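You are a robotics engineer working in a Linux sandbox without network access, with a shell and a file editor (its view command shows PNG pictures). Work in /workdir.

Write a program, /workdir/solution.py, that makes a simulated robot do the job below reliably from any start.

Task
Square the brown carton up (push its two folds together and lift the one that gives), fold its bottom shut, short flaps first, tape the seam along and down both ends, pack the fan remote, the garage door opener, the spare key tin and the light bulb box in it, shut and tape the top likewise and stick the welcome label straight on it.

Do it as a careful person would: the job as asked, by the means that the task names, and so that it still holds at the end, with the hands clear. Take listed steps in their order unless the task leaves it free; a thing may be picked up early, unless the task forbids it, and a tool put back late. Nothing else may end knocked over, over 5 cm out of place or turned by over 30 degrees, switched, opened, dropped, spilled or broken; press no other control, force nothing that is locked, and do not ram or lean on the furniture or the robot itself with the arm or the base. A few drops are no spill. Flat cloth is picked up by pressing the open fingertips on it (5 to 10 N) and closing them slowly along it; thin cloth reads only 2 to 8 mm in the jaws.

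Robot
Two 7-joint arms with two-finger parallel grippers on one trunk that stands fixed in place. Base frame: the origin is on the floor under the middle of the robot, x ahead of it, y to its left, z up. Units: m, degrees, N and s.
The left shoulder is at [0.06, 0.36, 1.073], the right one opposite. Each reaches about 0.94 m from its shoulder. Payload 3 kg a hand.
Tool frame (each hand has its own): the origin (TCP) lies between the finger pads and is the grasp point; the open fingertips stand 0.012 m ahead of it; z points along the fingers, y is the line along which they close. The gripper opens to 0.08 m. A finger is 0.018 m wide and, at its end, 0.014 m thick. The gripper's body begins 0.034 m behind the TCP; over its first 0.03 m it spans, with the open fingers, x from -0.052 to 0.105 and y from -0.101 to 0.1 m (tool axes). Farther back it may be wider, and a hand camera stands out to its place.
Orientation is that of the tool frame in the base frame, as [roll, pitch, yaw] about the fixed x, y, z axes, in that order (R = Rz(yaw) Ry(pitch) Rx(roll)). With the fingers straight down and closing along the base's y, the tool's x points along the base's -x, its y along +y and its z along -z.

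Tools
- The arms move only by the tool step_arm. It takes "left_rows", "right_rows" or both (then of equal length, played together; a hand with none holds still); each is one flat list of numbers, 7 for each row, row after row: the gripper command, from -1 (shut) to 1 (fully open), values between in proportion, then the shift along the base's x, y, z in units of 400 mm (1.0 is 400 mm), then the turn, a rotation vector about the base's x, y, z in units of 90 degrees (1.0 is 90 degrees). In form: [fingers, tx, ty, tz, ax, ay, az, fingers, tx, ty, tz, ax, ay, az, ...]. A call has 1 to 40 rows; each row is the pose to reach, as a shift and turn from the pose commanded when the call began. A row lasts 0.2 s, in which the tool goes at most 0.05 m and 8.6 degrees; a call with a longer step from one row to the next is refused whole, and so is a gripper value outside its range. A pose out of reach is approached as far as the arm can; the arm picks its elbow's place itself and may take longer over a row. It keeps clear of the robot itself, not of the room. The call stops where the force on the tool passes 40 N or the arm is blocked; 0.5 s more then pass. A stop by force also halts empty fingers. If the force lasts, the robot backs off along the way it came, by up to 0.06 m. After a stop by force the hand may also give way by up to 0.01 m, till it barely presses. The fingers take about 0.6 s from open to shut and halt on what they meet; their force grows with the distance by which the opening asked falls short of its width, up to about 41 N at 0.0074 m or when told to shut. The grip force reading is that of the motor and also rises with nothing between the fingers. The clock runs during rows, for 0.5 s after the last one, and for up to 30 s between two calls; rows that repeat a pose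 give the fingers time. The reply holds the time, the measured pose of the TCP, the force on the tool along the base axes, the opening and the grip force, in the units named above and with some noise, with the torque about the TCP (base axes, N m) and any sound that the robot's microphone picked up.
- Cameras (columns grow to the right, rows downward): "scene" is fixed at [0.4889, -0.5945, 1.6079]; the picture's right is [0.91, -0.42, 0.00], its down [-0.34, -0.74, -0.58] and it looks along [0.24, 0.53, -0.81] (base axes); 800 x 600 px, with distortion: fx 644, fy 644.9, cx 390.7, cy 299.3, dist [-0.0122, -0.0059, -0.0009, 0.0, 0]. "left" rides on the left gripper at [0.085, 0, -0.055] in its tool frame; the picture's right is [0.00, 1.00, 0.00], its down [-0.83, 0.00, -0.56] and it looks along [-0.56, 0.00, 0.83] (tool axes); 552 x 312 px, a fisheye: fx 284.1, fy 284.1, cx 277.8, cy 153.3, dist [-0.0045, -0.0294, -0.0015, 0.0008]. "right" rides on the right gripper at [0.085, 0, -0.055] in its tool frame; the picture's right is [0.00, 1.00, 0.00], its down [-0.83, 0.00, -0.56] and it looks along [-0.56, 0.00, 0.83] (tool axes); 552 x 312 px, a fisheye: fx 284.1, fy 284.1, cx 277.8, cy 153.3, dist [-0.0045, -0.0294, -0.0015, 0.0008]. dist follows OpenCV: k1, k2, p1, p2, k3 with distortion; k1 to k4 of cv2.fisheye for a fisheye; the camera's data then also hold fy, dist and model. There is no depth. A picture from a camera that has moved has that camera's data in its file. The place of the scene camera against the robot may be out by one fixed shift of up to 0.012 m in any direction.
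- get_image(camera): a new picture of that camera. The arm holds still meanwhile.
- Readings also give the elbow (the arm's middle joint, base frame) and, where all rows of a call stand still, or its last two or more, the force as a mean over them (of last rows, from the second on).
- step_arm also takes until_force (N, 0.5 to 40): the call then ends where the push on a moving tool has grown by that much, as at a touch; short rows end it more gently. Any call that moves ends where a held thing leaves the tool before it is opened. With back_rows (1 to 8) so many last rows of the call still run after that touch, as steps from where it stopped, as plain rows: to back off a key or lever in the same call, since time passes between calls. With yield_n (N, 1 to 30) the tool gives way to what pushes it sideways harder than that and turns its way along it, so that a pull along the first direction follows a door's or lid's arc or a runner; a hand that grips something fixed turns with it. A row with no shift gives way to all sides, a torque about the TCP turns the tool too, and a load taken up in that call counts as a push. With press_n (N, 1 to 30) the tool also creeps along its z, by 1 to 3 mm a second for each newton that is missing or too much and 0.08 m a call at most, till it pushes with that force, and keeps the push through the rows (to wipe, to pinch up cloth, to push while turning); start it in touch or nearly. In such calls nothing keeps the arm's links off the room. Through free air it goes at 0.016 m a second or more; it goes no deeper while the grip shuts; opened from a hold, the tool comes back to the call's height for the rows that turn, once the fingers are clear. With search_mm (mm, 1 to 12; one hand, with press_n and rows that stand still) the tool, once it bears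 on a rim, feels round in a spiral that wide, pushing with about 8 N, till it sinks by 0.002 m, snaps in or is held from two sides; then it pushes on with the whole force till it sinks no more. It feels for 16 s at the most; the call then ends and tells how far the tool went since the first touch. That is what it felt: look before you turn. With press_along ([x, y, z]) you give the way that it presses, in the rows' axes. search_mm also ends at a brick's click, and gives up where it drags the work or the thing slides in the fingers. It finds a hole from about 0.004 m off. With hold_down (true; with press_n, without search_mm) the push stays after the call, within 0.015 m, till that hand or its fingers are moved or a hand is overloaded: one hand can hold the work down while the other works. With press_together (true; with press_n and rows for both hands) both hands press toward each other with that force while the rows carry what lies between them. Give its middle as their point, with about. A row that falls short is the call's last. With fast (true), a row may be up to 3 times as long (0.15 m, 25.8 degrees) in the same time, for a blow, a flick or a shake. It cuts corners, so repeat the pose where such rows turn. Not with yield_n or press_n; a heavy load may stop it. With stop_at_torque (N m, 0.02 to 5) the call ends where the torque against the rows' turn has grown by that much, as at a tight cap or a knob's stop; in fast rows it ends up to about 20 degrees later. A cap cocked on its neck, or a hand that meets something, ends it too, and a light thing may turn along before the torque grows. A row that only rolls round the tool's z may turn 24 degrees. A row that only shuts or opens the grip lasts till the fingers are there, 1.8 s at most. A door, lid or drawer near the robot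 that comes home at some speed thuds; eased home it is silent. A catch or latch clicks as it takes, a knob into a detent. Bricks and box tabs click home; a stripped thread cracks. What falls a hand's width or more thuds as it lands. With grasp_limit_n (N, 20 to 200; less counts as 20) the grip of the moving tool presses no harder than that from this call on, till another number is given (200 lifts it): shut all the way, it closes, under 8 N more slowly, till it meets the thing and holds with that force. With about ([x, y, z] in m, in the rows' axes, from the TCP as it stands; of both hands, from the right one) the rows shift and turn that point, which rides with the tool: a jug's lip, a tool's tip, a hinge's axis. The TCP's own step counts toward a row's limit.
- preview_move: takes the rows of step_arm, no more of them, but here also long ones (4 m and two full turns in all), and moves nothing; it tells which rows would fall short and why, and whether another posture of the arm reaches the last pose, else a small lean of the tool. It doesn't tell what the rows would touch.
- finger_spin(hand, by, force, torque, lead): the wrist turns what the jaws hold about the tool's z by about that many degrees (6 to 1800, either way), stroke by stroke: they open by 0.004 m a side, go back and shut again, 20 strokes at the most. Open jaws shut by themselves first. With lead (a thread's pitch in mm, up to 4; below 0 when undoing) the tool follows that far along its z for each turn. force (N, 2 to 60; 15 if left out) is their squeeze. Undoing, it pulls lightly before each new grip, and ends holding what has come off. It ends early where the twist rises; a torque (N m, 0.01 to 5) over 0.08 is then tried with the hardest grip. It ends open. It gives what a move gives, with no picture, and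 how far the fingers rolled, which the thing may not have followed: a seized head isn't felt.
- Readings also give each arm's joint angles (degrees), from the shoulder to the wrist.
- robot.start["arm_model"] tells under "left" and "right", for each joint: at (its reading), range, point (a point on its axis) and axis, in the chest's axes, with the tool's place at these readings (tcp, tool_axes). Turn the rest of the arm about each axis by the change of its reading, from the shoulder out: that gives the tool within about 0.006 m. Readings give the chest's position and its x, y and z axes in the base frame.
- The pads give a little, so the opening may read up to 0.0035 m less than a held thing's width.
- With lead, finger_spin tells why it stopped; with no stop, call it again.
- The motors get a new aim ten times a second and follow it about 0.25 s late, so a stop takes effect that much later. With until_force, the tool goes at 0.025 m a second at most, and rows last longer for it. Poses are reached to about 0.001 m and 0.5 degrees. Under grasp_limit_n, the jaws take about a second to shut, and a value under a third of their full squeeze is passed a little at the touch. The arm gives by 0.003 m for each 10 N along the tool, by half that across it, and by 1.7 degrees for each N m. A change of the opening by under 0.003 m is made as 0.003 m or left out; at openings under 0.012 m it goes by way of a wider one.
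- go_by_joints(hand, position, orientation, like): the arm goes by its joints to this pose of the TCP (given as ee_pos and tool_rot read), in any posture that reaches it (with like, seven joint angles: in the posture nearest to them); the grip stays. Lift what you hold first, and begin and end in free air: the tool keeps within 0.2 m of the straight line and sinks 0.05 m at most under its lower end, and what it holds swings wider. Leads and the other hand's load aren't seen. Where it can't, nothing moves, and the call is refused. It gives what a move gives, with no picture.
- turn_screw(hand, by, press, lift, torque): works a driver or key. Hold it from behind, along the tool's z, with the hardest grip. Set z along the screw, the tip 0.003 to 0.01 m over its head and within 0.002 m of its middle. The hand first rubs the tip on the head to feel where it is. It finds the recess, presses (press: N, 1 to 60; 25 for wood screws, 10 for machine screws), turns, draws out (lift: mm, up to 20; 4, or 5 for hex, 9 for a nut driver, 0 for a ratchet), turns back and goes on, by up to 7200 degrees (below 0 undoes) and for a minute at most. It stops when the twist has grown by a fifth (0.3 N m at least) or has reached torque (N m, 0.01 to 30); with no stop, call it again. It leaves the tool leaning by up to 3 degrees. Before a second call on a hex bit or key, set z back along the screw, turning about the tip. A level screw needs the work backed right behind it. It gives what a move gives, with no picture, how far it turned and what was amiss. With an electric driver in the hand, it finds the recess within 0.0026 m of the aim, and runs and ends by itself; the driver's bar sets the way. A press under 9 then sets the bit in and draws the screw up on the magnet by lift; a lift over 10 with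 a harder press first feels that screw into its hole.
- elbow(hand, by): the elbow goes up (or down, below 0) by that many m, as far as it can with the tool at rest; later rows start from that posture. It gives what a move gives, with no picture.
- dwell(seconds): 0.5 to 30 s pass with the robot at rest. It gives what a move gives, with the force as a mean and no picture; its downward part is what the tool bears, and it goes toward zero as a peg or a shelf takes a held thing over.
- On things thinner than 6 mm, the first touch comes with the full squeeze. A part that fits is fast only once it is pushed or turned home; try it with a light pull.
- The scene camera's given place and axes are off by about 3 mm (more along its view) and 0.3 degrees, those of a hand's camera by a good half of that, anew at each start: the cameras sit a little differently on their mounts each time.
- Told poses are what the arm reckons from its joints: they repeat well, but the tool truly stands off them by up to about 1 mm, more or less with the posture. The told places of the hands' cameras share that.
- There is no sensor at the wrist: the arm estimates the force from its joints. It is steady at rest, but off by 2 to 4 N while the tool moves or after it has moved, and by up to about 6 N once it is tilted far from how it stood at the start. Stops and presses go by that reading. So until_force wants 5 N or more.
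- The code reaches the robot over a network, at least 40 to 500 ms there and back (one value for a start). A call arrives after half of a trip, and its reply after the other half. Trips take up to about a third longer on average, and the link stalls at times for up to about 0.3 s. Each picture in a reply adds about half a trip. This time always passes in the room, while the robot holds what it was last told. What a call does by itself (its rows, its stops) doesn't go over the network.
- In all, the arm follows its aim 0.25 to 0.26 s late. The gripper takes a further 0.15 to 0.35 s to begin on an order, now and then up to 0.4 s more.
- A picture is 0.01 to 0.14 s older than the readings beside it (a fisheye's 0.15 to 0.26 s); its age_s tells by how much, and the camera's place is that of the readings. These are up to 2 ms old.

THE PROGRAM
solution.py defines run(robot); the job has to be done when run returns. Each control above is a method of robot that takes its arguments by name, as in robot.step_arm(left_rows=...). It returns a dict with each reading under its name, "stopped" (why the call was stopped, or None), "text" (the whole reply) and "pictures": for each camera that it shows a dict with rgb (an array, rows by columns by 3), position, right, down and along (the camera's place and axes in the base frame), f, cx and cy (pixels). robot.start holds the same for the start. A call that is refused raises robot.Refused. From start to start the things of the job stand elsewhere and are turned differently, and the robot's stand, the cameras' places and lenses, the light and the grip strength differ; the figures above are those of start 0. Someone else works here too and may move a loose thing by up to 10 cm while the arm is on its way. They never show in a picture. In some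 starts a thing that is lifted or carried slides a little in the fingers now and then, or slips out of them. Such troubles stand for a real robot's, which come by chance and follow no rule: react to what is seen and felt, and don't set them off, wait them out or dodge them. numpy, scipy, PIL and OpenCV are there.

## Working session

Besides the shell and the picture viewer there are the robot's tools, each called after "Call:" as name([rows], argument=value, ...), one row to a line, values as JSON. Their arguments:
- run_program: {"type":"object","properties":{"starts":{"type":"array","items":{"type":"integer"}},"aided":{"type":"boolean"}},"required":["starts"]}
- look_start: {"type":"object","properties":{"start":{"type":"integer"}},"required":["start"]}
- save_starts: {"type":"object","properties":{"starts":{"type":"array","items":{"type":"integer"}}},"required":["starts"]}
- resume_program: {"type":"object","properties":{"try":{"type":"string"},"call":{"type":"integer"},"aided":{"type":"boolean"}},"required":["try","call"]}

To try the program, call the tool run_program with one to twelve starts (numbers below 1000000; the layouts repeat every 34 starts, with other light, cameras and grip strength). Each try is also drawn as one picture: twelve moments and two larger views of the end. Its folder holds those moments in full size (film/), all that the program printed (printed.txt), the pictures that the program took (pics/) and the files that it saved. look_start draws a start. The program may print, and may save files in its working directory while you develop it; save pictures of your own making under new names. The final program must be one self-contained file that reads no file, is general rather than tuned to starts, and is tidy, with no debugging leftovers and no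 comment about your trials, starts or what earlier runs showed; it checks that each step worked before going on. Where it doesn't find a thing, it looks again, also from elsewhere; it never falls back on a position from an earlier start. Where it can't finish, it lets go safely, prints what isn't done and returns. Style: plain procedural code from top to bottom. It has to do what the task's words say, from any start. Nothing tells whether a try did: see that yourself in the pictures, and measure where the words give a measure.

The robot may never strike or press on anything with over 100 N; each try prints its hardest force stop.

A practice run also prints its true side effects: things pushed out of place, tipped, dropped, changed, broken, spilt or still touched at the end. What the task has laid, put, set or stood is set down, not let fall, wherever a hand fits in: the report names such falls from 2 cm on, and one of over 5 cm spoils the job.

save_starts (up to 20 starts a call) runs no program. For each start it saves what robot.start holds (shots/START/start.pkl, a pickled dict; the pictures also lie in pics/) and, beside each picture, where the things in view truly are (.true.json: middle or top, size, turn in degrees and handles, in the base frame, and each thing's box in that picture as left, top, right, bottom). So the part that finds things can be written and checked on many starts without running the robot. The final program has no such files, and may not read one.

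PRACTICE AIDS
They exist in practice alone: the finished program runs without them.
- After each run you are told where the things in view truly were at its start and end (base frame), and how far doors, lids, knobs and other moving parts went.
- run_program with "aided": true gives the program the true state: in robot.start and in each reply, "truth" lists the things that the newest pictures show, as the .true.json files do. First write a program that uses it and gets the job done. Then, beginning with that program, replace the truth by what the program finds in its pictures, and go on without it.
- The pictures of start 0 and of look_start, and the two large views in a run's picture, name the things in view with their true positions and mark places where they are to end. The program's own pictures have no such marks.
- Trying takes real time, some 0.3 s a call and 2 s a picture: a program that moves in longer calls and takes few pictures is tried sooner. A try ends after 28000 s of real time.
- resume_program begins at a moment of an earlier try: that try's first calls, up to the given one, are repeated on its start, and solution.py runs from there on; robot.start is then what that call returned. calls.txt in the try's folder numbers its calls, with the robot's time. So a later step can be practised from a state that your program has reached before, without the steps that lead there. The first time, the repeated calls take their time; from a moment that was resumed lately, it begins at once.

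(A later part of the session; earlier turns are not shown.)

```bash
cd /workdir; cp w/final_119.txt solution.py; cat w/p3_carton.py
```

```text
# ---------------------------------------------------------------- hands

SHOULDER = {"left": vec(0.06, 0.36, 1.073), "right": vec(0.06, -0.36, 1.073)}
SIDE = {"left": 1, "right": -1}
UPRIGHT_POSTURE = (25, 5, 5, 120, 0, 60)
POINTING_POSTURE = (60, 35, 10, 110, -112, 85, -45)
TAPING_POSTURE = (-41, 43, 20, 73, 48, 107, 57)      # keeps the right elbow off the left wrist
GENTLE_GRIP, FULL_GRIP = 20, 200


def wrist_for(hand, p, camera):
    """The last joint's angle with the fingers down at p and the camera toward the given direction."""
    return wrap(SIDE[hand] * (yaw_of(camera) - 180 - yaw_of(p - SHOULDER[hand])) + 45) - 45


def upright(hand, p, R):
    """The usual posture for a roughly downward hand."""
    return *UPRIGHT_POSTURE, wrist_for(hand, p, R[:, 0])


def stretch(hand, p, R):
    """How far a pose takes the wrist from the shoulder."""
    return np.linalg.norm(p - R[:, 2] * 0.23 - SHOULDER[hand])


def can_reach(hand, p, R):
    return -190 < wrist_for(hand, p, R[:, 0]) < 100 and 0.36 < stretch(hand, p, R) < 0.775


def way_to(hand, p, R, height):
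    """Waypoints for a roughly downward hand to a pose, over the given height, the wrist turning its free way."""
    p0, R0 = S.aim[hand]
    high = max(height, min(p0[2], p[2]))
    a, b = at_height(p0, max(high, p0[2])), at_height(p, max(high, p[2]))
    twist = SIDE[hand] * (wrist_for(hand, b, R[:, 0]) - wrist_for(hand, a, R0[:, 0]))
    twist += yaw_of(b - SHOULDER[hand]) - yaw_of(a - SHOULDER[hand])
    middle = [((a + b) / 2, rot(UP, twist / 2) @ R0)] if abs(twist) > 120 and R0[2, 2] < -0.7 else []
    return [(a, R0), *middle, (b, R), (p, R)]


def reach(hand, p, R, height=1.05, opening=None):
    """Bring a roughly downward hand to a pose through free air."""
    way = way_to(hand, p, R, height)
    way[1] += (opening,)
    if not go(hand, *way, may_stop=True):
        shift(hand, UP * max(0.0, height - pose(hand)[0][2]))
        swing(hand, at_height(p, max(height, p[2])), R, upright(hand, p, R))
        go(hand, (p, R, opening))


def ease(hand, *waypoints):
    """Go where nothing should be in the way, slowly enough to stop if something is."""
    go(hand, *waypoints, until_force=14)


def grip(hand, name, breadth, newtons=FULL_GRIP):
    """Shut the fingers on a thing of this breadth and lift it a little."""
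    jaws(hand, 0, grasp_limit_n=newtons, hold=5); rb('grip', hand)
    need(abs(width(hand) - breadth) < 0.005, f"the {name} isn't in the fingers")
    S.taken[hand] = name, *S.aim[hand]
    shift(hand, UP * 0.025, step=0.01)


def set_down(hand, p, opening):
    """Lower what the hand holds to where the hand has the place p, or till it stands, and let go of it."""
    for newtons in (9, 14, 20):
        go(hand, (p,), until_force=newtons, may_stop=True)
        if pose(hand)[0][2] < p[2] + 0.015:
            break
    need(pose(hand)[0][2] < p[2] + 0.015, f"the {S.taken[hand][0]} can't be set down")
    del S.taken[hand]
    jaws(hand, opening); rb('set', hand)


def press(hand, newtons, along, *waypoints, hold=8, **options):
    return go(hand, *(waypoints or [(None,)]), press_n=newtons, press_along=along.tolist(), hold=hold, **options)


def watch_pose(hand, centre):
    """Where a hand waits, with its camera on the carton."""
    eye = at_height(centre, 1.22) + vec(-0.19, 0.31 * SIDE[hand], 0)
    return viewpoint(eye, at_height(centre, 0.93), -UP)


def stand_back(centre, hands=HANDS):
    """Raise the hands to where they watch the carton, each in its upright posture."""
    ways = {}
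    for hand in hands:
        p, R = watch_pose(hand, centre)
        ways[hand] = [*way_to(hand, p, R, 1.08)[:-1], (p, R, 0.08)]
    move(**ways, may_stop=True)
    for hand in hands:
        p, R = watch_pose(hand, centre)
        like = upright(hand, p, R)
        drift = np.abs(vec(*S.reading[hand + "_joint angles"]) - like)
        if drift.max() > 75 or drift[2] > 25 or np.linalg.norm(pose(hand)[0] - p) > 0.02:
            swing(hand, p, R, like)


def make_way_for(hand):
    """Draw the other hand back."""
    other = HANDS[hand == "left"]
    p = vec(0.42, 0.3 if other == "left" else -0.56, 1.12)
    if SIDE[other] * (p - S.aim[other][0])[1] > 0.1:
        reach(other, p, DOWN, opening=0.08)


def let_go():
    """Raise the hands, and put what one of them still holds back where it was taken."""
    held, S.taken = S.taken, {}
    for hand in reversed(HANDS):
        if hand not in held:
            jaws(hand, min(0.08, width(hand) + 0.02), may_stop=True)
        go(hand, (at_height(S.aim[hand][0], max(1.14, S.aim[hand][0][2])),), step=0.02, may_stop=True)
    for hand, (_, p, R) in held.items():
        swing(hand, at_height(p, 1.05), R, upright(hand, p, R))
        go(hand, (p + UP * 0.06, R), may_stop=True)
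        go(hand, (p, R), until_force=9, may_stop=True)
        jaws(hand, min(0.08, width(hand) + 0.02), may_stop=True)
        shift(hand, UP * 0.2, may_stop=True)


def tried(step, *arguments):
    """Do a step and tell whether it went through; if it didn't, let go."""
    try:
        step(*arguments)
        return True
    except Failed as trouble:
        print(f"Letting go, as {trouble}."); where(trouble)
        let_go()
        return False


def attempt(step, *arguments):
    """Do a step, and begin it afresh once or twice if it fails."""
    if not (tried(step, *arguments) or tried(step, *arguments)):
        step(*arguments)


# ---------------------------------------------------------------- looking

LOOKOUTS = [("left", vec(0.65, 0.08, TABLE)), ("right", vec(0.66, -0.42, TABLE)), ("left", vec(0.76, 0.17, TABLE)),
            ("left", vec(0.72, -0.12, TABLE)), ("right", vec(0.6, -0.2, TABLE)), ("right", vec(0.66, -0.72, TABLE))]
# The hand, and its camera's height over the things, bearing from them and level distance.
CALIBRATION_VIEWS = [("left", 0.42, 160, 0.17), ("left", 0.28, 90, 0.17), ("left", 0.36, 270, 0.22),
                     ("right", 0.28, 270, 0.17), ("right", 0.42, 200, 0.26), ("right", 0.32, 190, 0.1)]


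def look(hand):
    return develop(remounted(picture(hand), S.mounts[hand]))


def look_from(hand, eye, target, up, height=1.0):
    """A picture of a place from eye, or from as near to there as the hand reaches."""
    while stretch(hand, *viewpoint(eye, target, up)) > 0.77:
        eye = eye + unit(SHOULDER[hand] - eye) * 0.02
    reach(hand, *viewpoint(eye, target, up), height=height, opening=0.08)
    return look(hand)


def look_down(hand, target, height, aside=0):
    """A picture of a place from that high above it, from the side of the hand's shoulder or so many degrees aside."""
    back = at_height(SHOULDER[hand] - target, 0)
    distance = max((0.7 if aside else 0.4) * height, np.linalg.norm(back) - 0.58)
    back = rot(UP, aside) @ unit(back)
    make_way_for(hand)
    view = look_from(hand, target + back * distance + UP * height, target, back)
    if np.abs(vec(*S.reading[hand + "_joint angles"][:6]) - UPRIGHT_POSTURE).max() > 75:
        p = at_height(S.aim[hand][0], 1.15)
        go(hand, (p,), may_stop=True)
        swing(hand, p, DOWN, upright(hand, p, DOWN))
    return view


def search(*names):
    """Look over the table from one place after another till the things are found."""
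    missing = set(names)
    for (aside, height), (hand, target) in itertools.product(((0, 0.44), (45, 0.36), (-45, 0.36)), LOOKOUTS):
        view = look_down(hand, target, height, aside)
        for name in sorted(missing):
            place = locate(view, name, target, 0.26)
            if place:
                S.places[name] = place
                missing.remove(name)
        if not missing:
            return
    raise Failed(f"the {' and the '.join(sorted(missing))} can't be found")


def calibrate():
    """Find how each hand's camera really sits, from how the small things appear from several sides."""
    names = [LABEL, *SIZES]
    marks = np.array([at_height(S.places[name][0], LOOKS[name].height) for name in names])
    target, sightings = vec(min(marks[:, 0].mean(), 0.68), marks[:, 1].mean(), 0.76), []
    for hand, height, yaw, back in CALIBRATION_VIEWS:
        make_way_for(hand)
        view = look_from(hand, target + heading(yaw) * back + UP * height, target, heading(yaw))
        for k, name in enumerate(names):
            place = locate(view, name, marks[k], 0.02)
            if place:
                sightings.append((HANDS.index(hand), view, k, project(view, at_height(place[0], marks[k, 2]))))

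    def misses(unknowns):
        mounts, points = unknowns[:12].reshape(2, 6), marks + unknowns[12:].reshape(-1, 2) @ (X, Y) / 1000
        pixels = [project(remounted(view, mounts[h]), points[k]) - seen for h, view, k, seen in sightings]
        return np.concatenate([*pixels, *mounts / np.repeat((5, 0.45), 3), unknowns[12:] / 50])

    unknowns = least_squares(misses, np.zeros(12 + 2 * len(names)), loss="soft_l1", f_scale=0.7).x
    unknowns = least_squares(misses, unknowns, loss="cauchy").x
    S.mounts = dict(zip(HANDS, unknowns[:12].reshape(2, 6)))
    dbg('MOUNTS', *unknowns[:12].reshape(2, 6).round(2), len(sightings), np.percentile(abs(misses(unknowns)[:2 * len(sightings)]), [50, 90, 100]).round(2))
    for name, by in zip(names, unknowns[12:].reshape(-1, 2)):
        S.places[name] = S.places[name][0] + vec(*by, 0) / 1000, S.places[name][1]; dbg('    ', name, err(name, *S.places[name]))


def see(name, height=0.27):
    """Look at a thing from close by, following it if it isn't where it was, and give its middle and direction."""
    asides = itertools.cycle((0, 45, -45))
    aside = next(asides)
    for _ in range(7):
        last = S.places[name][0]
        hand = "right" if name in (FLAT, GUN) or last[1] < -0.17 else "left"
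        place = locate(look_down(hand, at_height(last, LOOKS[name].height), height, aside), name, last, 0.14)
        if place:
            S.places[name] = place
            if np.linalg.norm(place[0] - last) < 0.05:
                return place
        else:
            aside = next(asides)
            if aside == 0:
                search(name)
                if np.linalg.norm(S.places[name][0] - last) < 0.02:
                    return S.places[name]
    raise Failed(f"the {name} can't be made out")


def see_carton(*shapes):
    """Find the opened carton with both hands' cameras, and tell which of the shapes it has."""
    for aside in (0 * X, X * 0.05, Y * 0.08, -Y * 0.08):
        stand_back(S.box[0] + aside)
        S.views = [look(hand) for hand in HANDS]
        found = locate_carton(S.views, shapes, *S.box)
        if found:
            number, *S.box, S.skew = found; boxerr()
            return number
    raise Failed("the carton isn't to be seen as it should be")


def see_face(rim):
    """Find the standing carton, and tell at which stage of being shut its upper face is."""
    S.rim = rim
    return list(STAGES)[see_carton(*(box_shape(rim, stage) for stage in STAGES))]


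def box_is_at(spot, yaw):
    return np.linalg.norm(S.box[0] - spot) < 0.015 and abs(wrap(yaw - yaw_of(S.box[1]))) < 5


# ---------------------------------------------------------------- room to move

def hand_points(opening):
    """Points on the fingers, the gripper's body and its camera, in the tool frame."""
    finger = np.vstack([block((-0.009, 0, -0.008), (0.009, 0.014, TIP)), block((-0.01, 0, -0.034), (0.01, 0.027, -0.012))])
    finger += Y * opening / 2
    return np.vstack([finger, finger * (1, -1, 1), block((-0.032, -0.101, -0.09), (0.032, 0.101, -0.034), 0.014),
                      block((-0.052, -0.045, -0.09), (0.11, 0.045, -0.034), 0.014)])


def obstacles(besides, give=0.0):
    """What stands on the table, each as its middle, direction and size: feeder, label, carton, leaning leaflet, items.

    give is how far a dragged thing may nudge the carton or brush past the leaflet's foot.
    """
    label, away = S.places[LABEL]
    foot = max(S.far_side + 0.1, S.places[besides][0][0] + 0.06)
    things = [(label + away * 0.025, away, vec(0.118, 0.12, 0.075)), (label, away, vec(0.114, 0.076, 0.076)),
              (*S.box, vec(0.235 - 2 * give, 0.175 - 2 * give, (S.rim or TABLE) + FLAP - TABLE)),
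              *((vec(foot + back + 0.1, -0.3, 0), X, vec(0.2, 0.7, height)) for back, height in ((give, 0.06), (0.035, 0.4)))]
    return things + [(*S.places[name], S.sizes[name]) for name in SIZES if name in S.places and name != besides]


def clearance(points, things):
    least = 1.0
    for centre, along, size in things:
        d = points - at_height(centre, TABLE)
        outside = np.column_stack([abs(d @ along) - size[0] / 2, abs(d @ left_of(along)) - size[1] / 2, d[:, 2] - size[2]])
        least = min(least, (np.linalg.norm(np.maximum(outside, 0), axis=1) + np.minimum(outside.max(1), 0)).min())
    return least


def arm_room(p, R):
    """The room between the carton and the right wrist and forearm, with the hand at a pose."""
    back = unit(at_height(SHOULDER["right"] - p, 0))
    wrist = p - R[:, 2] * 0.21 + frame(R[:, 2], back)[:, 0] * 0.088
    return clearance(wrist + np.outer((-0.08, 0, 0.08, 0.16, 0.24), back + UP * 0.2), obstacles(GUN)[2:3]) - 0.08


def slide(p, R, centre, spot, turn, opening=0.08):
    """Press the right fingertips on a thing from a pose just above it, slide its centre to a spot and turn it."""
    make_way_for("right")
    reach("right", p + UP * 0.06, R, height=1.07, opening=opening)
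    go("right", (p,), until_force=12, may_stop=True)
    press("right", 10, -UP, hold=22); rb('on', 'right'); dbg(p)
    need(S.aim["right"][0][2] > p[2] - 0.06, "nothing is under the fingers")
    offset = S.aim["right"][0] - centre
    press("right", 10, -UP, *((spot + rot(UP, t) @ offset, rot(UP, 1.25 * t) @ R) for t in np.linspace(0, turn, 4)),
          hold=1, step=0.01, turn=4)
    shift("right", UP * 0.08, step=0.015)


# ---------------------------------------------------------------- tape gun

GUN_HEIGHT = 0.769
GUN_GRIPS = {RIGHT_WAY_UP: (-0.04, -0.0175), ON_ITS_BACK: (-0.051, 0.0175)}     # along and across it from its middle
ROLLER = vec(-0.1825, -0.0335, 0)   # in the tool frame
ROLLER_RADIUS = 0.012
GUN_SPOTS = [vec(x, y, 0) for y in (-0.8, -0.77) for x in (0.66, 0.7, 0.63)]
ASIDE_SPOTS = vec(0.6, -0.14, 0), vec(0.6, -0.51, 0)     # for the carton, while a gun behind it is fetched
TURNING_PLACE = vec(0.66, -0.64, 0), heading(60)
GRIP_LEAN = rot(Y, -16)         # lets the handle's end bear on the hand, so that the heavy nose can't sag


def gun_grip(centre, nose):
    along, across = GUN_GRIPS[S.gun_rest]
    return at_height(centre, GUN_HEIGHT) + nose * along + left_of(nose) * across, frame(-UP, -nose) @ GRIP_LEAN


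def gun_room(centre, nose):
    """The room around the hand that grips the gun where it lies; less than none if it can't get there."""
    p, R = gun_grip(centre, nose)
    if can_reach("right", p, R):
        return min(clearance(p + hand_points(0.06) @ R.T, obstacles(GUN)), arm_room(p, R))
    return -0.05 - 0.1 * np.linalg.norm(centre - TURNING_PLACE[0]) + 0.01 * nose[0]
< truncated lines 334-536 >
...ngle = wall_angle(); dbg('ANGLE', angle)
        if angle > 78:
            return
    raise Failed("the carton won't open")


# ---------------------------------------------------------------- turning the carton over

def carry(half, *stations):
    """Clamp the carton between both hands, take it through some stations and set it down at the last.

    A station is the point between the hands, the line from the right to the left one, and their roll about it.
    """
    def at(hand, point, across, turn, out):
        R = rot(across, turn) @ frame(-SIDE[hand] * across, UP) @ rot(Y, -15)
        return point + SIDE[hand] * across * (half + out + 0.0015) - R[:, 2] * TIP, R, 0.04

    def both(*stops, **options):
        move(*([at(hand, *stop) for stop in stops] for hand in HANDS), **options)

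    first, *between, last = stations
    both((first[0] + UP * 0.06, first[1], min(first[2], -35), 0.13), (*first, 0.1)); qq()
    both((*first, 0.012), step=0.02)
    both((*first, -0.005), step=0.006, hold=1, touch=HANDS)
    both(*((*station, -0.005) for station in between), (last[0] + UP * 0.008, *last[1:], -0.005), step=0.02, turn=6, touch=HANDS)
    both((*last, -0.005), step=0.004, hold=1, touch=HANDS); rb('rolled'); qq()
    both((*last, 0.012), (last[0] + UP * 0.08, last[1], min(last[2], 20), 0.05), step=0.015)


def roll(middle, half, across, angle, to):
    """Lift the carton at a middle, roll it a quarter turn away about the line across and set it down."""
    carry(half, (middle, across, angle), (at_height(middle, 0.955), across, angle),
          (at_height(to, 0.955), across, angle + 90), (to, across, angle + 90))


def stand_tube_up():
    need(abs(wall_angle() - 90) < 20, "the carton's walls have sprung back")
    centre, along = S.box
    away = left_of(along)
    roll(at_height(centre - away * 0.015, 0.864), HALF_LENGTH, -along, -35, at_height(FOLD_SPOT + away * 0.04, 0.886))
    S.box = FOLD_SPOT, along


def tip_on_end():
    see_carton(box_shape(BOTTOM_RIM, "shut"))
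    centre, along = S.box
    roll(at_height(centre - along * 0.04, 0.894), HALF_WIDTH, left_of(along), -80, at_height(PACK_SPOT + along * 0.062, 0.894))
    S.box = PACK_SPOT, along


def tip_upright():
    see_carton(upended_shape)
    centre, along = S.box
    roll(at_height(centre + along * 0.007, 0.894), HALF_WIDTH, left_of(along), -90, at_height(PACK_SPOT + along * 0.04, 0.825))
    S.box, S.rim = (PACK_SPOT, along), TOP_RIM


# ---------------------------------------------------------------- flaps

def fold_short_flaps(rim):
    """With the seam across, push both short flaps in and bend each far down, so that it springs back to level."""
    centre, along = S.box
    toward_robot = -left_of(along)

    def finger(hand, fold, up=0.0, back=0.0):
        inward = along * SIDE[hand]
        dip = np.interp(fold, [0, 60, 115, 170], [55, 50, 45, 82])
        rise = inward * sin(dip) + UP * cos(dip)
        R = frame(inward * cos(dip) - UP * sin(dip), toward_robot * cos(27) - rise * sin(27))
        flap, outside = inward * sin(fold) + UP * cos(fold), UP * sin(fold) - inward * cos(fold)
        thickness = 0.002 + 0.009 * abs(R[:, 0] @ outside) + 0.014 * abs(R[:, 1] @ outside)
        tip = (at_height(centre - inward * (0.112 + back), rim - 0.004 + up) - toward_robot * 0.01
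               + flap * np.interp(fold, [0, 90, 115], [0.06, 0.04, 0.035]) + outside * thickness)
        return tip - R[:, 2] * TIP, R, 0.0

    def both(*stations, **options):
        return move(*([finger(hand, *station) for station in stations] for hand in HANDS), **options)

    both((0, 0.06, 0.12), (0, 0, 0.1))
    both((0, 0, 0.015), step=0.02)
    both(*((fold,) for fold in range(5, 116, 10)), step=0.01, touch=HANDS)
    for hand in HANDS:
        go(hand, *(finger(hand, fold) for fold in np.linspace(115, 162, 8)), step=0.005, turn=5, touch=True)
        wait(6); rb('short', hand)
        go(hand, *(finger(hand, fold) for fold in np.linspace(162, 115, 6)), step=0.01, touch=True)
    both((100,), (85,), (85, 0.13), step=0.02)


def spread_long_flaps():
    """Bend both long top flaps a little outward, so that they don't cling to a hand that is drawn out of the carton."""
    see_carton(box_shape(TOP_RIM, "open"))
    centre, along = S.box

    def fingers(hand, fold, up):
        outward = SIDE[hand] * left_of(along)
        R = frame(lean(-outward, 40), outward)
        edge = at_height(centre + outward * (0.08 + FLAP * sin(fold)), TOP_RIM + FLAP * cos(fold) + up)
        return edge + R @ (-0.009, 0, 0.008), R, 0.08

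    def both(*stations, **options):
        move(*([fingers(hand, *station) for station in stations] for hand in HANDS), **options)

    both((60, 0.15), (-10, 0.04)); qq()
    both((-10, 0), (0, 0), (19, 0), step=0.008, hold=5); rb('spread')
    S.splay = 4
    both((-5, 0), (-5, 0.04), (60, 0.15), step=0.02)


def pinch_card(hand):
    jaws(hand, 0, grasp_limit_n=FULL_GRIP); rb('pinch', hand)
    need(0.0008 < width(hand) < 0.008, "the flap isn't between the fingers")


def turn_box(rim, spot, yaw):
    """Pinch a standing long flap from above and slide the carton to a spot, its seam along yaw."""
    centre, along = S.box

    def pinch(share, up=0.0):
        seam = rot(UP, share * wrap(yaw - yaw_of(along))) @ along
        return at_height(centre + (spot - centre) * share - left_of(seam) * 0.0815, rim + 0.066 + up), frame(-UP, -seam)

    reach("right", *pinch(0, 0.06), height=rim + 0.16, opening=0.05)
    ease("right", pinch(0))
    pinch_card("right")
    go("right", *map(pinch, np.linspace(0, 1, 15)[1:]), turn=6)
    jaws("right", 0.04)
    shift("right", UP * 0.09)
    S.box = spot, heading(wrap(yaw + 45, 180) - 45)


def slide_box(rim, spot):
    """Slide the carton, its long flaps down, to a spot with the right fingertips."""
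    centre, along = S.box
    slide(at_height(centre, rim + 0.06), frame(-UP, -along), centre, spot, 0)
    S.box = spot, along


def place_box(rim, spot, yaw):
    """Set the carton, its long flaps down, at a spot with both hands, its seam along yaw."""
    bring_gun(*S.parking)
    see_face(rim)
    ends = S.box, (spot, heading(yaw))
    carry(HALF_WIDTH, *((at_height(centre, rim - 0.018), left_of(along), 0) for centre, along in ends))
    S.box = ends[1]


def crease_long_flaps(rim, sides):
    """With the seam ahead, pinch each long flap from its near end and bend it over until it stays half shut."""
    centre, along = S.box
    across, ahead = left_of(along), frame(along, UP)

    def pinch(side, fold, out=0.0):
        bent = rot(along, side * fold)
        return at_height(centre + side * across * 0.0815 - along * (0.097 + out), rim) + bent @ UP * 0.07, bent @ ahead

    swing("left", at_height(centre - along * 0.15 + across * 0.3, 1.12), ahead, POINTING_POSTURE)
    go("left", (at_height(centre - along * 0.15 + across * 0.22, rim + 0.08),))
    for side in sides:
        go("left", (*pinch(side, 0, 0.05), 0.04), pinch(side, 0), step=0.025)
        pinch_card("left")
        go("left", *(pinch(side, fold) for fold in np.linspace(0, 72, 11)[1:]), hold=1, touch=True)
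        wait(6)
        go("left", *(pinch(side, fold) for fold in (64, 56, 48, 42)))
        jaws("left", 0.02)
        go("left", pinch(side, 42, 0.05))
    go("left", (at_height(centre - along * 0.15, rim + 0.16),), (at_height(centre - along * 0.15 + across * 0.3, 1.15), ahead))
    swing("left", *watch_pose("left", centre), (*UPRIGHT_POSTURE, 0))


# ---------------------------------------------------------------- taping

TAPE_END = 0.047                # how far down the walls the tape goes: the two strips must not meet


def hold_flaps_shut(top):
    """Press both long flaps down with a finger each, and twist them against each other till the carton is square."""
    centre, along = S.box
    twist = np.clip(7 * S.skew, -20, 20)

    def fingers(turn, z):
        ahead = rot(UP, turn) @ along
        R = frame(lean(ahead, 35), ahead)
        return at_height(centre - along * 0.055, z) - R[:, 2] * TIP, R

    reach("left", *fingers(-twist / 2, top + 0.1), height=top + 0.15, opening=0.08)
    go("left", fingers(-twist / 2, top + 0.014), step=0.015, touch=True)
    jaws("left", 0.028, touch=True)
    go("left", fingers(-twist / 2, top + 0.002), step=0.005, touch=True)
    press("left", 20, -UP)
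    z = S.aim["left"][0][2] - TIP * cos(35)
    press("left", 20, -UP, fingers(twist / 2, z), turn=2, hold_down=True); rb('shut', 'left')
    need(abs(pose("left")[0][2] - top - 0.014) < 0.006, "the long flaps don't lie shut")


def hold_box_down(hand, top, ahead):
    """Press on the shut carton beside its long edge, so that it can't slide."""
    centre, along = S.box
    outward = SIDE[hand] * left_of(along)
    R = frame(lean(-outward, 35), outward)
    p = at_height(centre + along * ahead + outward * 0.064, top + 0.012) - R[:, 2] * TIP
    go(hand, (p + outward * 0.12 + UP * 0.1, R, 0.04), (p + outward * 0.02 + UP * 0.03,), (p,))
    press(hand, 25, -UP, hold_down=True); rb('held', hand); qq()
    need(abs(pose(hand)[0][2] - top - 0.014) < 0.008, "the carton isn't under the hand")


def tape_seam(top):
    """Roll the tape up the far end, along the seam and down the near end, and cut it."""
    centre, along = S.box
    across, roller = left_of(along), ROLLER.copy()

    def gun(place, tilt):
        R = frame(across, UP) @ rot(UP, -tilt)
        return place - R @ roller, R @ GRIP_LEAN

    def feel(face, outward):
        """Press the roller on a face and tell how far out it stands from where it was thought to be.

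        A weak grip lets the gun twist meanwhile, which shows in how far it pries the jaws apart.
        """
        press("right", 8, -outward, hold=16, touch=True)
        p, R = pose("right")
        twist = max(0.0, width("right") - 0.0221) / 0.018 * (R[:, 1] @ outward)
        off = (p + R @ GRIP_LEAN.T @ (roller - Y * roller[0] * twist) - face) @ outward - ROLLER_RADIUS; rb('feel %.4f' % off)
        need(abs(off) < 0.012, "the tape gun's roller doesn't meet the carton")
        return off

    def round_edge(edge, radius, bearings, tilts):
        return [gun(edge + radius * (UP * cos(b) + along * sin(b)), t) for b, t in zip(bearings, tilts)]

    def run_along(*waypoints, step=0.005, **options):
        go("right", *waypoints, step=step, turn=4, touch=True, **options); rb('run', 'right')

    far = at_height(centre + along * HALF_LENGTH, top)
    start = far + along * (ROLLER_RADIUS + 0.008) - UP * TAPE_END
    poised = gun(at_height(start - across * 0.24 - along * 0.13, 0.88), 0)
    go("right", (at_height(S.aim["right"][0], 0.95),), (poised[0] - across * 0.06,), poised)
    swing("right", *poised, TAPING_POSTURE); qq(); gg('poised', ('right',))
    go("right", gun(far - across * 0.16 - along * 0.08 + UP * 0.03, 0), gun(at_height(start, top + 0.025), 0)); qq()
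    go("right", gun(start, 0), step=0.012); qq()
    S.heard = ""
    far = far + along * feel(far, along)
    for out in np.interp(S.reading["right_finger_force"], [20, 28], [-0.008, 0]) - vec(0, 0.005, 0.01):     # a weak grip gives more
        run_along(*(gun(far + along * out - UP * down, 0) for down in (TAPE_END, TAPE_END - 0.014)), hold=1)
        if "rip" in S.heard:
            break
        run_along(gun(start + UP * 0.014, 0), gun(start, 0))
    need("rip" in S.heard, "the tape doesn't stick")
    run_along(gun(far + along * out - UP * 0.005, 0))
    run_along(gun(far + along * 0.005 + UP * 0.021, 0), gun(far - along * 0.02 + UP * 0.021, 0))
    roller[0] -= feel(far, UP)
    run_along(gun(far - along * 0.055 + UP * 0.0095, 0), step=0.008)
    need(width("right") < 0.0235, "the tape gun's roller is caught")
    shift("left", UP * 0.07)
    shift("left", across * 0.15)
    hold_box_down("left", top, -0.03)
    near = far - along * 2 * HALF_LENGTH
    run_along(gun(near + along * 0.008 + UP * 0.009, 20), step=0.008); qq()
    run_along(*round_edge(near - UP * 0.007, 0.017, range(-10, -91, -20), range(28, 73, 11)),
              gun(near - along * 0.017 - UP * 0.014, 72), hold=1); qq()
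    S.unbroken = "snap" not in S.heard
    near = near - along * feel(near, -along)
    end = near - along * 0.0075 - UP * (TAPE_END - 0.005)
    run_along(gun(at_height(end, top - 0.014), 72), gun(end, 72), step=0.004, hold=2); qq()
    S.heard = ""
    for tilt, deeper, up in ((56, 2, 0), (48, 4, 0), (43, 5, 0), (38, 5, 0), (38, 3, 12), (38, 0, 40)):
        if "snap" not in S.heard:
            run_along(gun(end + (along * deeper + UP * up) / 1000, tilt), hold=1)
    need("snap" in S.heard, "the tape isn't cut")
    shift("right", -along * 0.03, step=0.005)
    shift("left", UP * 0.06)
    go("right", gun(end - along * 0.035 - across * 0.15 + UP * 0.05, 30), poised, (poised[0] - across * 0.06, DOWN)); qq()


def tape(rim, gun_place):
    S.unbroken = False
    hold_flaps_shut(rim + 0.002)
    take_gun()
    tape_seam(rim + 0.002)
    put_gun(*gun_place)


def is_taped(rim):
    """Whether the tape lies along the seam and down both ends."""
    centre, along = S.box

    def covered(view, line, sides):
        """How much of a line is browner than the card further out, on all or on any of its two sides."""
        colour = read(view, view["colour"], line[:, None] + left_of(along) * vec(-0.045, -0.01, 0.01, 0.045)[:, None])
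        brown = np.log(colour[..., 0] / colour[..., 2])
        return sides(brown[:, 1:3] > brown[:, ::3].mean(1, keepdims=True) + 0.1, axis=1).mean()

    seam = at_height(centre, rim) + along * np.linspace(-0.1, 0.1, 21)[:, None]
    shares = [max(covered(view, seam, np.all) for view in S.views)]
    for hand, end in zip(HANDS, (-along, along)):
        wall = at_height(centre + end * HALF_LENGTH, rim - 0.025)
        view = look_from(hand, wall + end * 0.07 + left_of(along) * SIDE[hand] * 0.15 + UP * 0.11, wall, -UP, 1.12); qq(hand)
        shares.append(covered(view, wall + UP * np.linspace(-0.015, 0.015, 11)[:, None], np.any))
        shift(hand, UP * 0.1)
    dbg('TAPE', np.round(shares, 2))
    return min(shares) > 0.7


def shut_face(rim, gun_place):
    """Look at the face that is up and do what it calls for next, till it is shut and taped."""
    for _ in range(14):
        stage = see_face(rim); dbg('stage', stage)
        spot = (FOLD_SPOT, -90) if stage == "open" else (TAPE_SPOT, SEAM_YAW)
        if stage == "shut" and S.unbroken and is_taped(rim):
            return
        if not box_is_at(*spot):
            tried(place_box if STAGES[stage][1] else turn_box, rim, *spot)
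        elif stage == "open":
            tried(fold_short_flaps, rim)
        elif stage in ("short flaps in", "half creased"):
            tried(crease_long_flaps, rim, (-1,) if stage == "half creased" else (1, -1))
        else:
            bring_gun(*S.parking)
            if not tried(tape, rim, gun_place):
                bring_gun(*(gun_place if S.unbroken else S.parking))
    raise Failed("the carton's flaps can't be shut and taped")
```

```bash
cd /workdir/w; cat sum.sh; cat dw.py; ls ../runs | tail -20; ./sum.sh 120 | head -80
```

```text
#!/bin/bash
# short summary of runs matching a prefix
for d in /workdir/runs/$1*; do echo "#### $d ff $(grep -m1 -oE 'ff [0-9.]+' $d/printed.txt)"; grep -v '^\s*$' $d/printed.txt | grep -E "${G:-^===== (4|8|9|10)|^FAILED|STOP|SHORT|!!|Stopped|TAPE|LABEL|HEARD.*(snap|thud)|packed,}" | grep -v 'as much as was asked' | cut -c1-${W:-150} | head -${N:-28}; done

# ======================================================== DEV ONLY
import pickle
np.set_printoptions(precision=4, suppress=True, linewidth=170)
_note = note
def note(reading):
    _note(reading)
    if reading is S.robot.start: return
    odd = [l for l in reading['text'].split('\n') if l.strip() and not any(l.startswith(k + ':') for k in reading) and not l.startswith(('stops so', 'taken'))]
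    for l in reading['text'].split('\n'):
        if l.startswith('heard'): print('   HEARD t%.0f' % reading['clock'], l[:100])
    if reading['stopped']: print('   STOP', reading['stopped'][:150])
    if odd and 'as much as was asked' not in odd[0]: print('   !!', *[o[:220] for o in odd])
_move = move
def move(*a, **k):
    ok = False
    try:
        ok = _move(*a, **k); return ok
    finally:
        if not ok and not S.reading['stopped']: rb('   SHORT'); qq()
_begin = begin
def begin(robot):
    _begin(robot); S.T = {}
    for h in HANDS:
        if S.reading[h + '_finger_force'] > 8: S.opening[h] = 0
def picture(camera):
    r = S.robot.get_image(camera=camera)
    t = r.get('truth') or []
    if isinstance(t, dict): t = t.get('things', t)
    S.Tprev = getattr(S, 'Tnow', {}); S.Tnow = {x['name']: x for x in t}; S.T.update(S.Tnow)
    P = r['pictures'][camera]; S.nk = getattr(S, 'nk', 0) + 1
    Q = {k: v for k, v in P.items() if k != 'rgb'}; Q['png'] = cv2.imencode('.png', P['rgb'][..., ::-1])[1]
    Q.update(truth=S.Tnow, cam=camera, poses={h: pose(h) for h in HANDS})
    pickle.dump(Q, open('v%03d_%s.pkl' % (S.nk, camera), 'wb')); print('  pic', S.nk, camera)
    return P
def dbg(*a): print(*a)
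def where(e):
    import traceback
    print('FAILED', repr(e)[:200], [f'{x.name}:{x.lineno}' for x in traceback.extract_tb(e.__traceback__)][1:]); rb(); qq()
def stage(number, name):
    print('=====', number, name, 't%.0f' % S.reading['clock'], 'call', S.calls)
    pickle.dump({k: v for k, v in vars(S).items() if k in KEEP}, open('state%d.pkl' % number, 'wb'))
KEEP = ('splay', 'rim', 'sizes', 'handled', 'unbroken', 'gun_rest', 'mounts', 'places', 'carried', 'gun_home', 'far_side', 'left_side', 'parking', 'box', 'skew')
def err(name, c, a):
    T = S.Tnow
    if name == FLAT:
        if 'brown carton' not in T: return ''
        t = flat_true(T)
    else:
        v = T.get({GUN: 'red tape gun'}.get(name, name))
        if not v: return ''
        t = at_height(v['centre'], 0), heading(v['yaw'] + 90 * (name == LABEL))
    return 'err %s %.1f' % (((c - t[0])[:2] * 1e3).round(1), wrap(yaw_of(a) - yaw_of(t[1]), 180)) + (' z%.3f tilt %s' % (v['centre'][2], v['tilt']) if name in (*SIZES, GUN) else '')
def boxerr():
    T = {**S.Tprev, **S.Tnow}
    try:
        c, e = box_true(T, yaw_of(S.box[1])); print('BOX', S.box[0][:2], 'yaw %.1f skew %.1f' % (yaw_of(S.box[1]), S.skew), 'err', ((S.box[0] - c)[:2] * 1e3).round(1), '%.1f' % wrap(yaw_of(S.box[1]) - yaw_of(e)), 'true skew', skew_true(T, e), end='')
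    except Exception: print('BOX', S.box[0][:2], 'yaw %.1f skew %.1f' % (yaw_of(S.box[1]), S.skew), end='')
    state(T)
class Counting:
    def __init__(self, robot): self.r = robot; S.calls = 0
    def __getattr__(self, k):
        v = getattr(self.r, k)
        if k in ('start', 'Refused'): return v
        def f(**a):
            out = v(**a); S.calls += 1; return out
        return f
def snap(name, c='scene', show=True):
    P = picture(c); cv2.imwrite(name + '.png', P['rgb'][..., ::-1]); T = S.Tnow; o = []
    for k, v in T.items():
        if k.startswith('brown carton ') and 'now' in v: o.append(''.join(w[0] for w in k.split()[2:]) + '=%g' % v['now'])
    if 'brown carton' in T: v = T['brown carton']; o.append(f"C{v['centre']} y{v['yaw']} t{v['tilt']}")
    if show: print('  [%s]' % name, ' '.join(sorted(o)))
    return T
def rb(tag='', *hs):
    r = S.reading
    print(tag, 't%.0f' % r['clock'], *[f"|{h[0]} {np.round(r[h+'_ee_pos'],3).tolist()} F{r[h+'_force']} w{r[h+'_grip_width']}" for h in hs or HANDS])
def qq(*hs): print('  q', *[np.round(S.reading[h + '_joint angles']).astype(int).tolist() for h in hs or HANDS])
def tt(*names):
    for n in names:
        v = S.Tnow.get(n); print('  ', n, v and {k: v[k] for k in v if k not in ('name', 'box')})
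def flat_true(T):
    if 'brown carton' in T:
        v = T['brown carton']; e = heading(v['yaw']); return at_height(v['centre'], 0) + e * .08, e
    v = T['brown carton back wall']; e = -left_of(-vec(*v['axis'])); return at_height(v['centre'], 0) - e * .08, unit(e)
def box_true(T, want):
    W = {k.split()[2]: v for k, v in T.items() if k.startswith('brown carton') and k.endswith('wall')}
    v = T['brown carton']; e = heading(v['yaw']); n = left_of(e)
    o = next(w for k, w in W.items()); c = at_height(v['centre'], 0)
    c = c + n * .0815 * np.sign((at_height(o['centre'], 0) - c) @ n)
    e = e * np.sign(e @ heading(want))
    c = c + e * .0815 * sin(skew_true(T, e)) * np.sign((c - at_height(v['centre'], 0)) @ left_of(e))
    return c, e
def ends(top, tag='e'):
    c, e = S.box
    p, R = viewpoint(at_height(c - e * .22 + Y * .12, top + .03), at_height(c - e * .11, top - .03), -UP)
    go('left', (at_height(p, 1.1), R), (p, R), may_stop=True); snap(tag + 'near', 'left', 0); go('left', (at_height(p, 1.15), R), may_stop=True)
    p, R = viewpoint(at_height(c + e * .17 - Y * .17, top + .06), at_height(c + e * .11, top - .03), -UP)
    go('right', (at_height(p, 1.1), R), (p, R), may_stop=True); snap(tag + 'far', 'right', 0); go('right', (at_height(p, 1.15), R), may_stop=True)
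def skew_true(T, e):
    for k, v in T.items():
        if k.startswith('brown carton') and k.endswith('wall') and 'now' in v: return round((90 - v['now'] if k.split()[2] != 'back' else v['now'] - 90) * (1 if v['centre'][2] > .83 else -1), 1)
    return 0
def state(T):
    o = [''.join(w[0] for w in k.split()[2:]) + '=%g' % v['now'] for k, v in T.items() if k.startswith('brown carton ') and 'now' in v]
    print(' ', *sorted(o))
def guarded(f):
    def run(robot):
        try: f(Counting(robot))
        except Exception as e: where(e)
        print(' \n' * 1100)
    return run
def load(path, **k):
    S.splay = 0
    S.sizes, S.handled, S.unbroken, S.gun_rest, S.rim = dict(SIZES), (GUN, *PILE), False, RIGHT_WAY_UP, None
    vars(S).update(pickle.load(open('/workdir/runs/' + path, 'rb'))); vars(S).update(k)
def gg(tag='', cams=('right', 'scene')):
    T = {}
    for c in cams: picture(c); T.update(S.Tnow)
    p, R = pose('right'); v = T.get('red tape gun')
    if v: print('   GUN', tag, 'centre', ((vec(*v['centre']) - p) @ R * 1000).round(0) - (-40, 17.5, 0), 'handle', ((vec(*v['handles'][0]) - p) @ R * 1000).round(0) - (54, 0, 0), 'ff', S.reading['right_finger_force'], 'M', S.reading['right_moment'], end='')
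    state(T)
def resume(robot, path, number, first=None, last=99, **k):
    begin(robot); load(path, **k)
    for n, (name, step) in enumerate(STEPS):
        if number <= n <= last: stage(n, name); (first if first and n == number else step)()
117_start214
117_start215
117_start216
117_start217
117_start218
117_start219
118_start217
119_start220
119_start221
119_start222
119_start223
119_start224
119_start225
119_start226
119_start227
119_start228
119_start229
120_start221
120_start223
120_start227
#### /workdir/runs/120_start221 ff ff 38.2
FAILED Failed("the tape gun can't be set down") ['put_gun:971', 'set_down:691', 'need:29']
   HEARD t391 heard: thud
   STOP stopped in row 16 (right hand): the held thing left the tool; the commanded pose is now the measured one
FAILED Failed('the tape gun has slipped out of the fingers') ['tape:1434', 'tape_seam:1392', 'go:172', 'move:1793', 'move:163']
   HEARD t544 heard: snap
TAPE [1. 1. 1.]
===== 4 packing the spare key tin t639 call 288
===== 8 shutting and taping the top t947 call 428
   HEARD t1184 heard: snap
TAPE [1. 1. 1.]
===== 9 sticking the label on t1217 call 537
LABEL 0.0014975733223788355 0.03854886525791065 -0.10252254111654935
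===== 10 putting the tape gun back t1297 call 577
The carton is packed, taped and labelled.
#### /workdir/runs/120_start223 ff ff 20.7
   HEARD t360 heard: snap, rip
   HEARD t401 heard: snap
   HEARD t484 heard: snap, rip
   HEARD t526 heard: snap
   HEARD t611 heard: snap, rip
   HEARD t652 heard: snap
   HEARD t736 heard: snap, rip
   HEARD t778 heard: snap
   HEARD t863 heard: snap, rip
   HEARD t905 heard: snap
   HEARD t990 heard: snap, rip
   HEARD t1031 heard: snap
   HEARD t1120 heard: snap, rip
   HEARD t1162 heard: snap
   HEARD t1245 heard: snap, rip
   HEARD t1286 heard: snap
   HEARD t1371 heard: snap, rip
   HEARD t1412 heard: snap
   HEARD t1495 heard: snap, rip
   HEARD t1536 heard: snap
   HEARD t1621 heard: snap, rip
   HEARD t1662 heard: snap
FAILED Failed("the carton's flaps can't be shut and taped") ['shut_bottom:1744', 'shut_face:1476']
Stopped: the carton's flaps can't be shut and taped. Not done: shutting and taping the bottom, packing the spare key tin, packing the garage door open
#### /workdir/runs/120_start227 ff ff 35.2
   HEARD t438 heard: snap
TAPE [1. 1. 1.]
===== 4 packing the spare key tin t539 call 211
===== 8 shutting and taping the top t981 call 376
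   HEARD t1238 heard: snap
   HEARD t1249 heard: thud
   STOP stopped in row 5 (right hand): the held thing left the tool; the commanded pose is now the measured one
FAILED Failed('the tape gun has slipped out of the fingers') ['tape:1435', 'put_gun:969', 'go:172', 'move:1793', 'move:163']
   STOP stopped in row 4 (right hand): the held thing left the tool; the commanded pose is now the measured one
FAILED Failed('the tape gun has slipped out of the fingers') ['put_gun:969', 'go:172', 'move:1793', 'move:163']
   HEARD t1311 heard: thud
   STOP stopped in row 7 (right hand): the held thing left the tool; the commanded pose is now the measured one
FAILED Failed('the tape gun has slipped out of the fingers') ['put_gun:969', 'go:172', 'move:1793', 'move:163']
TAPE [1. 1. 1.]
===== 9 sticking the label on t1366 call 530
LABEL -0.000420706096962224 0.04043399170844059 0.09967147140252841
===== 10 putting the tape gun back t1456 call 571
The carton is packed, taped and labelled.
```

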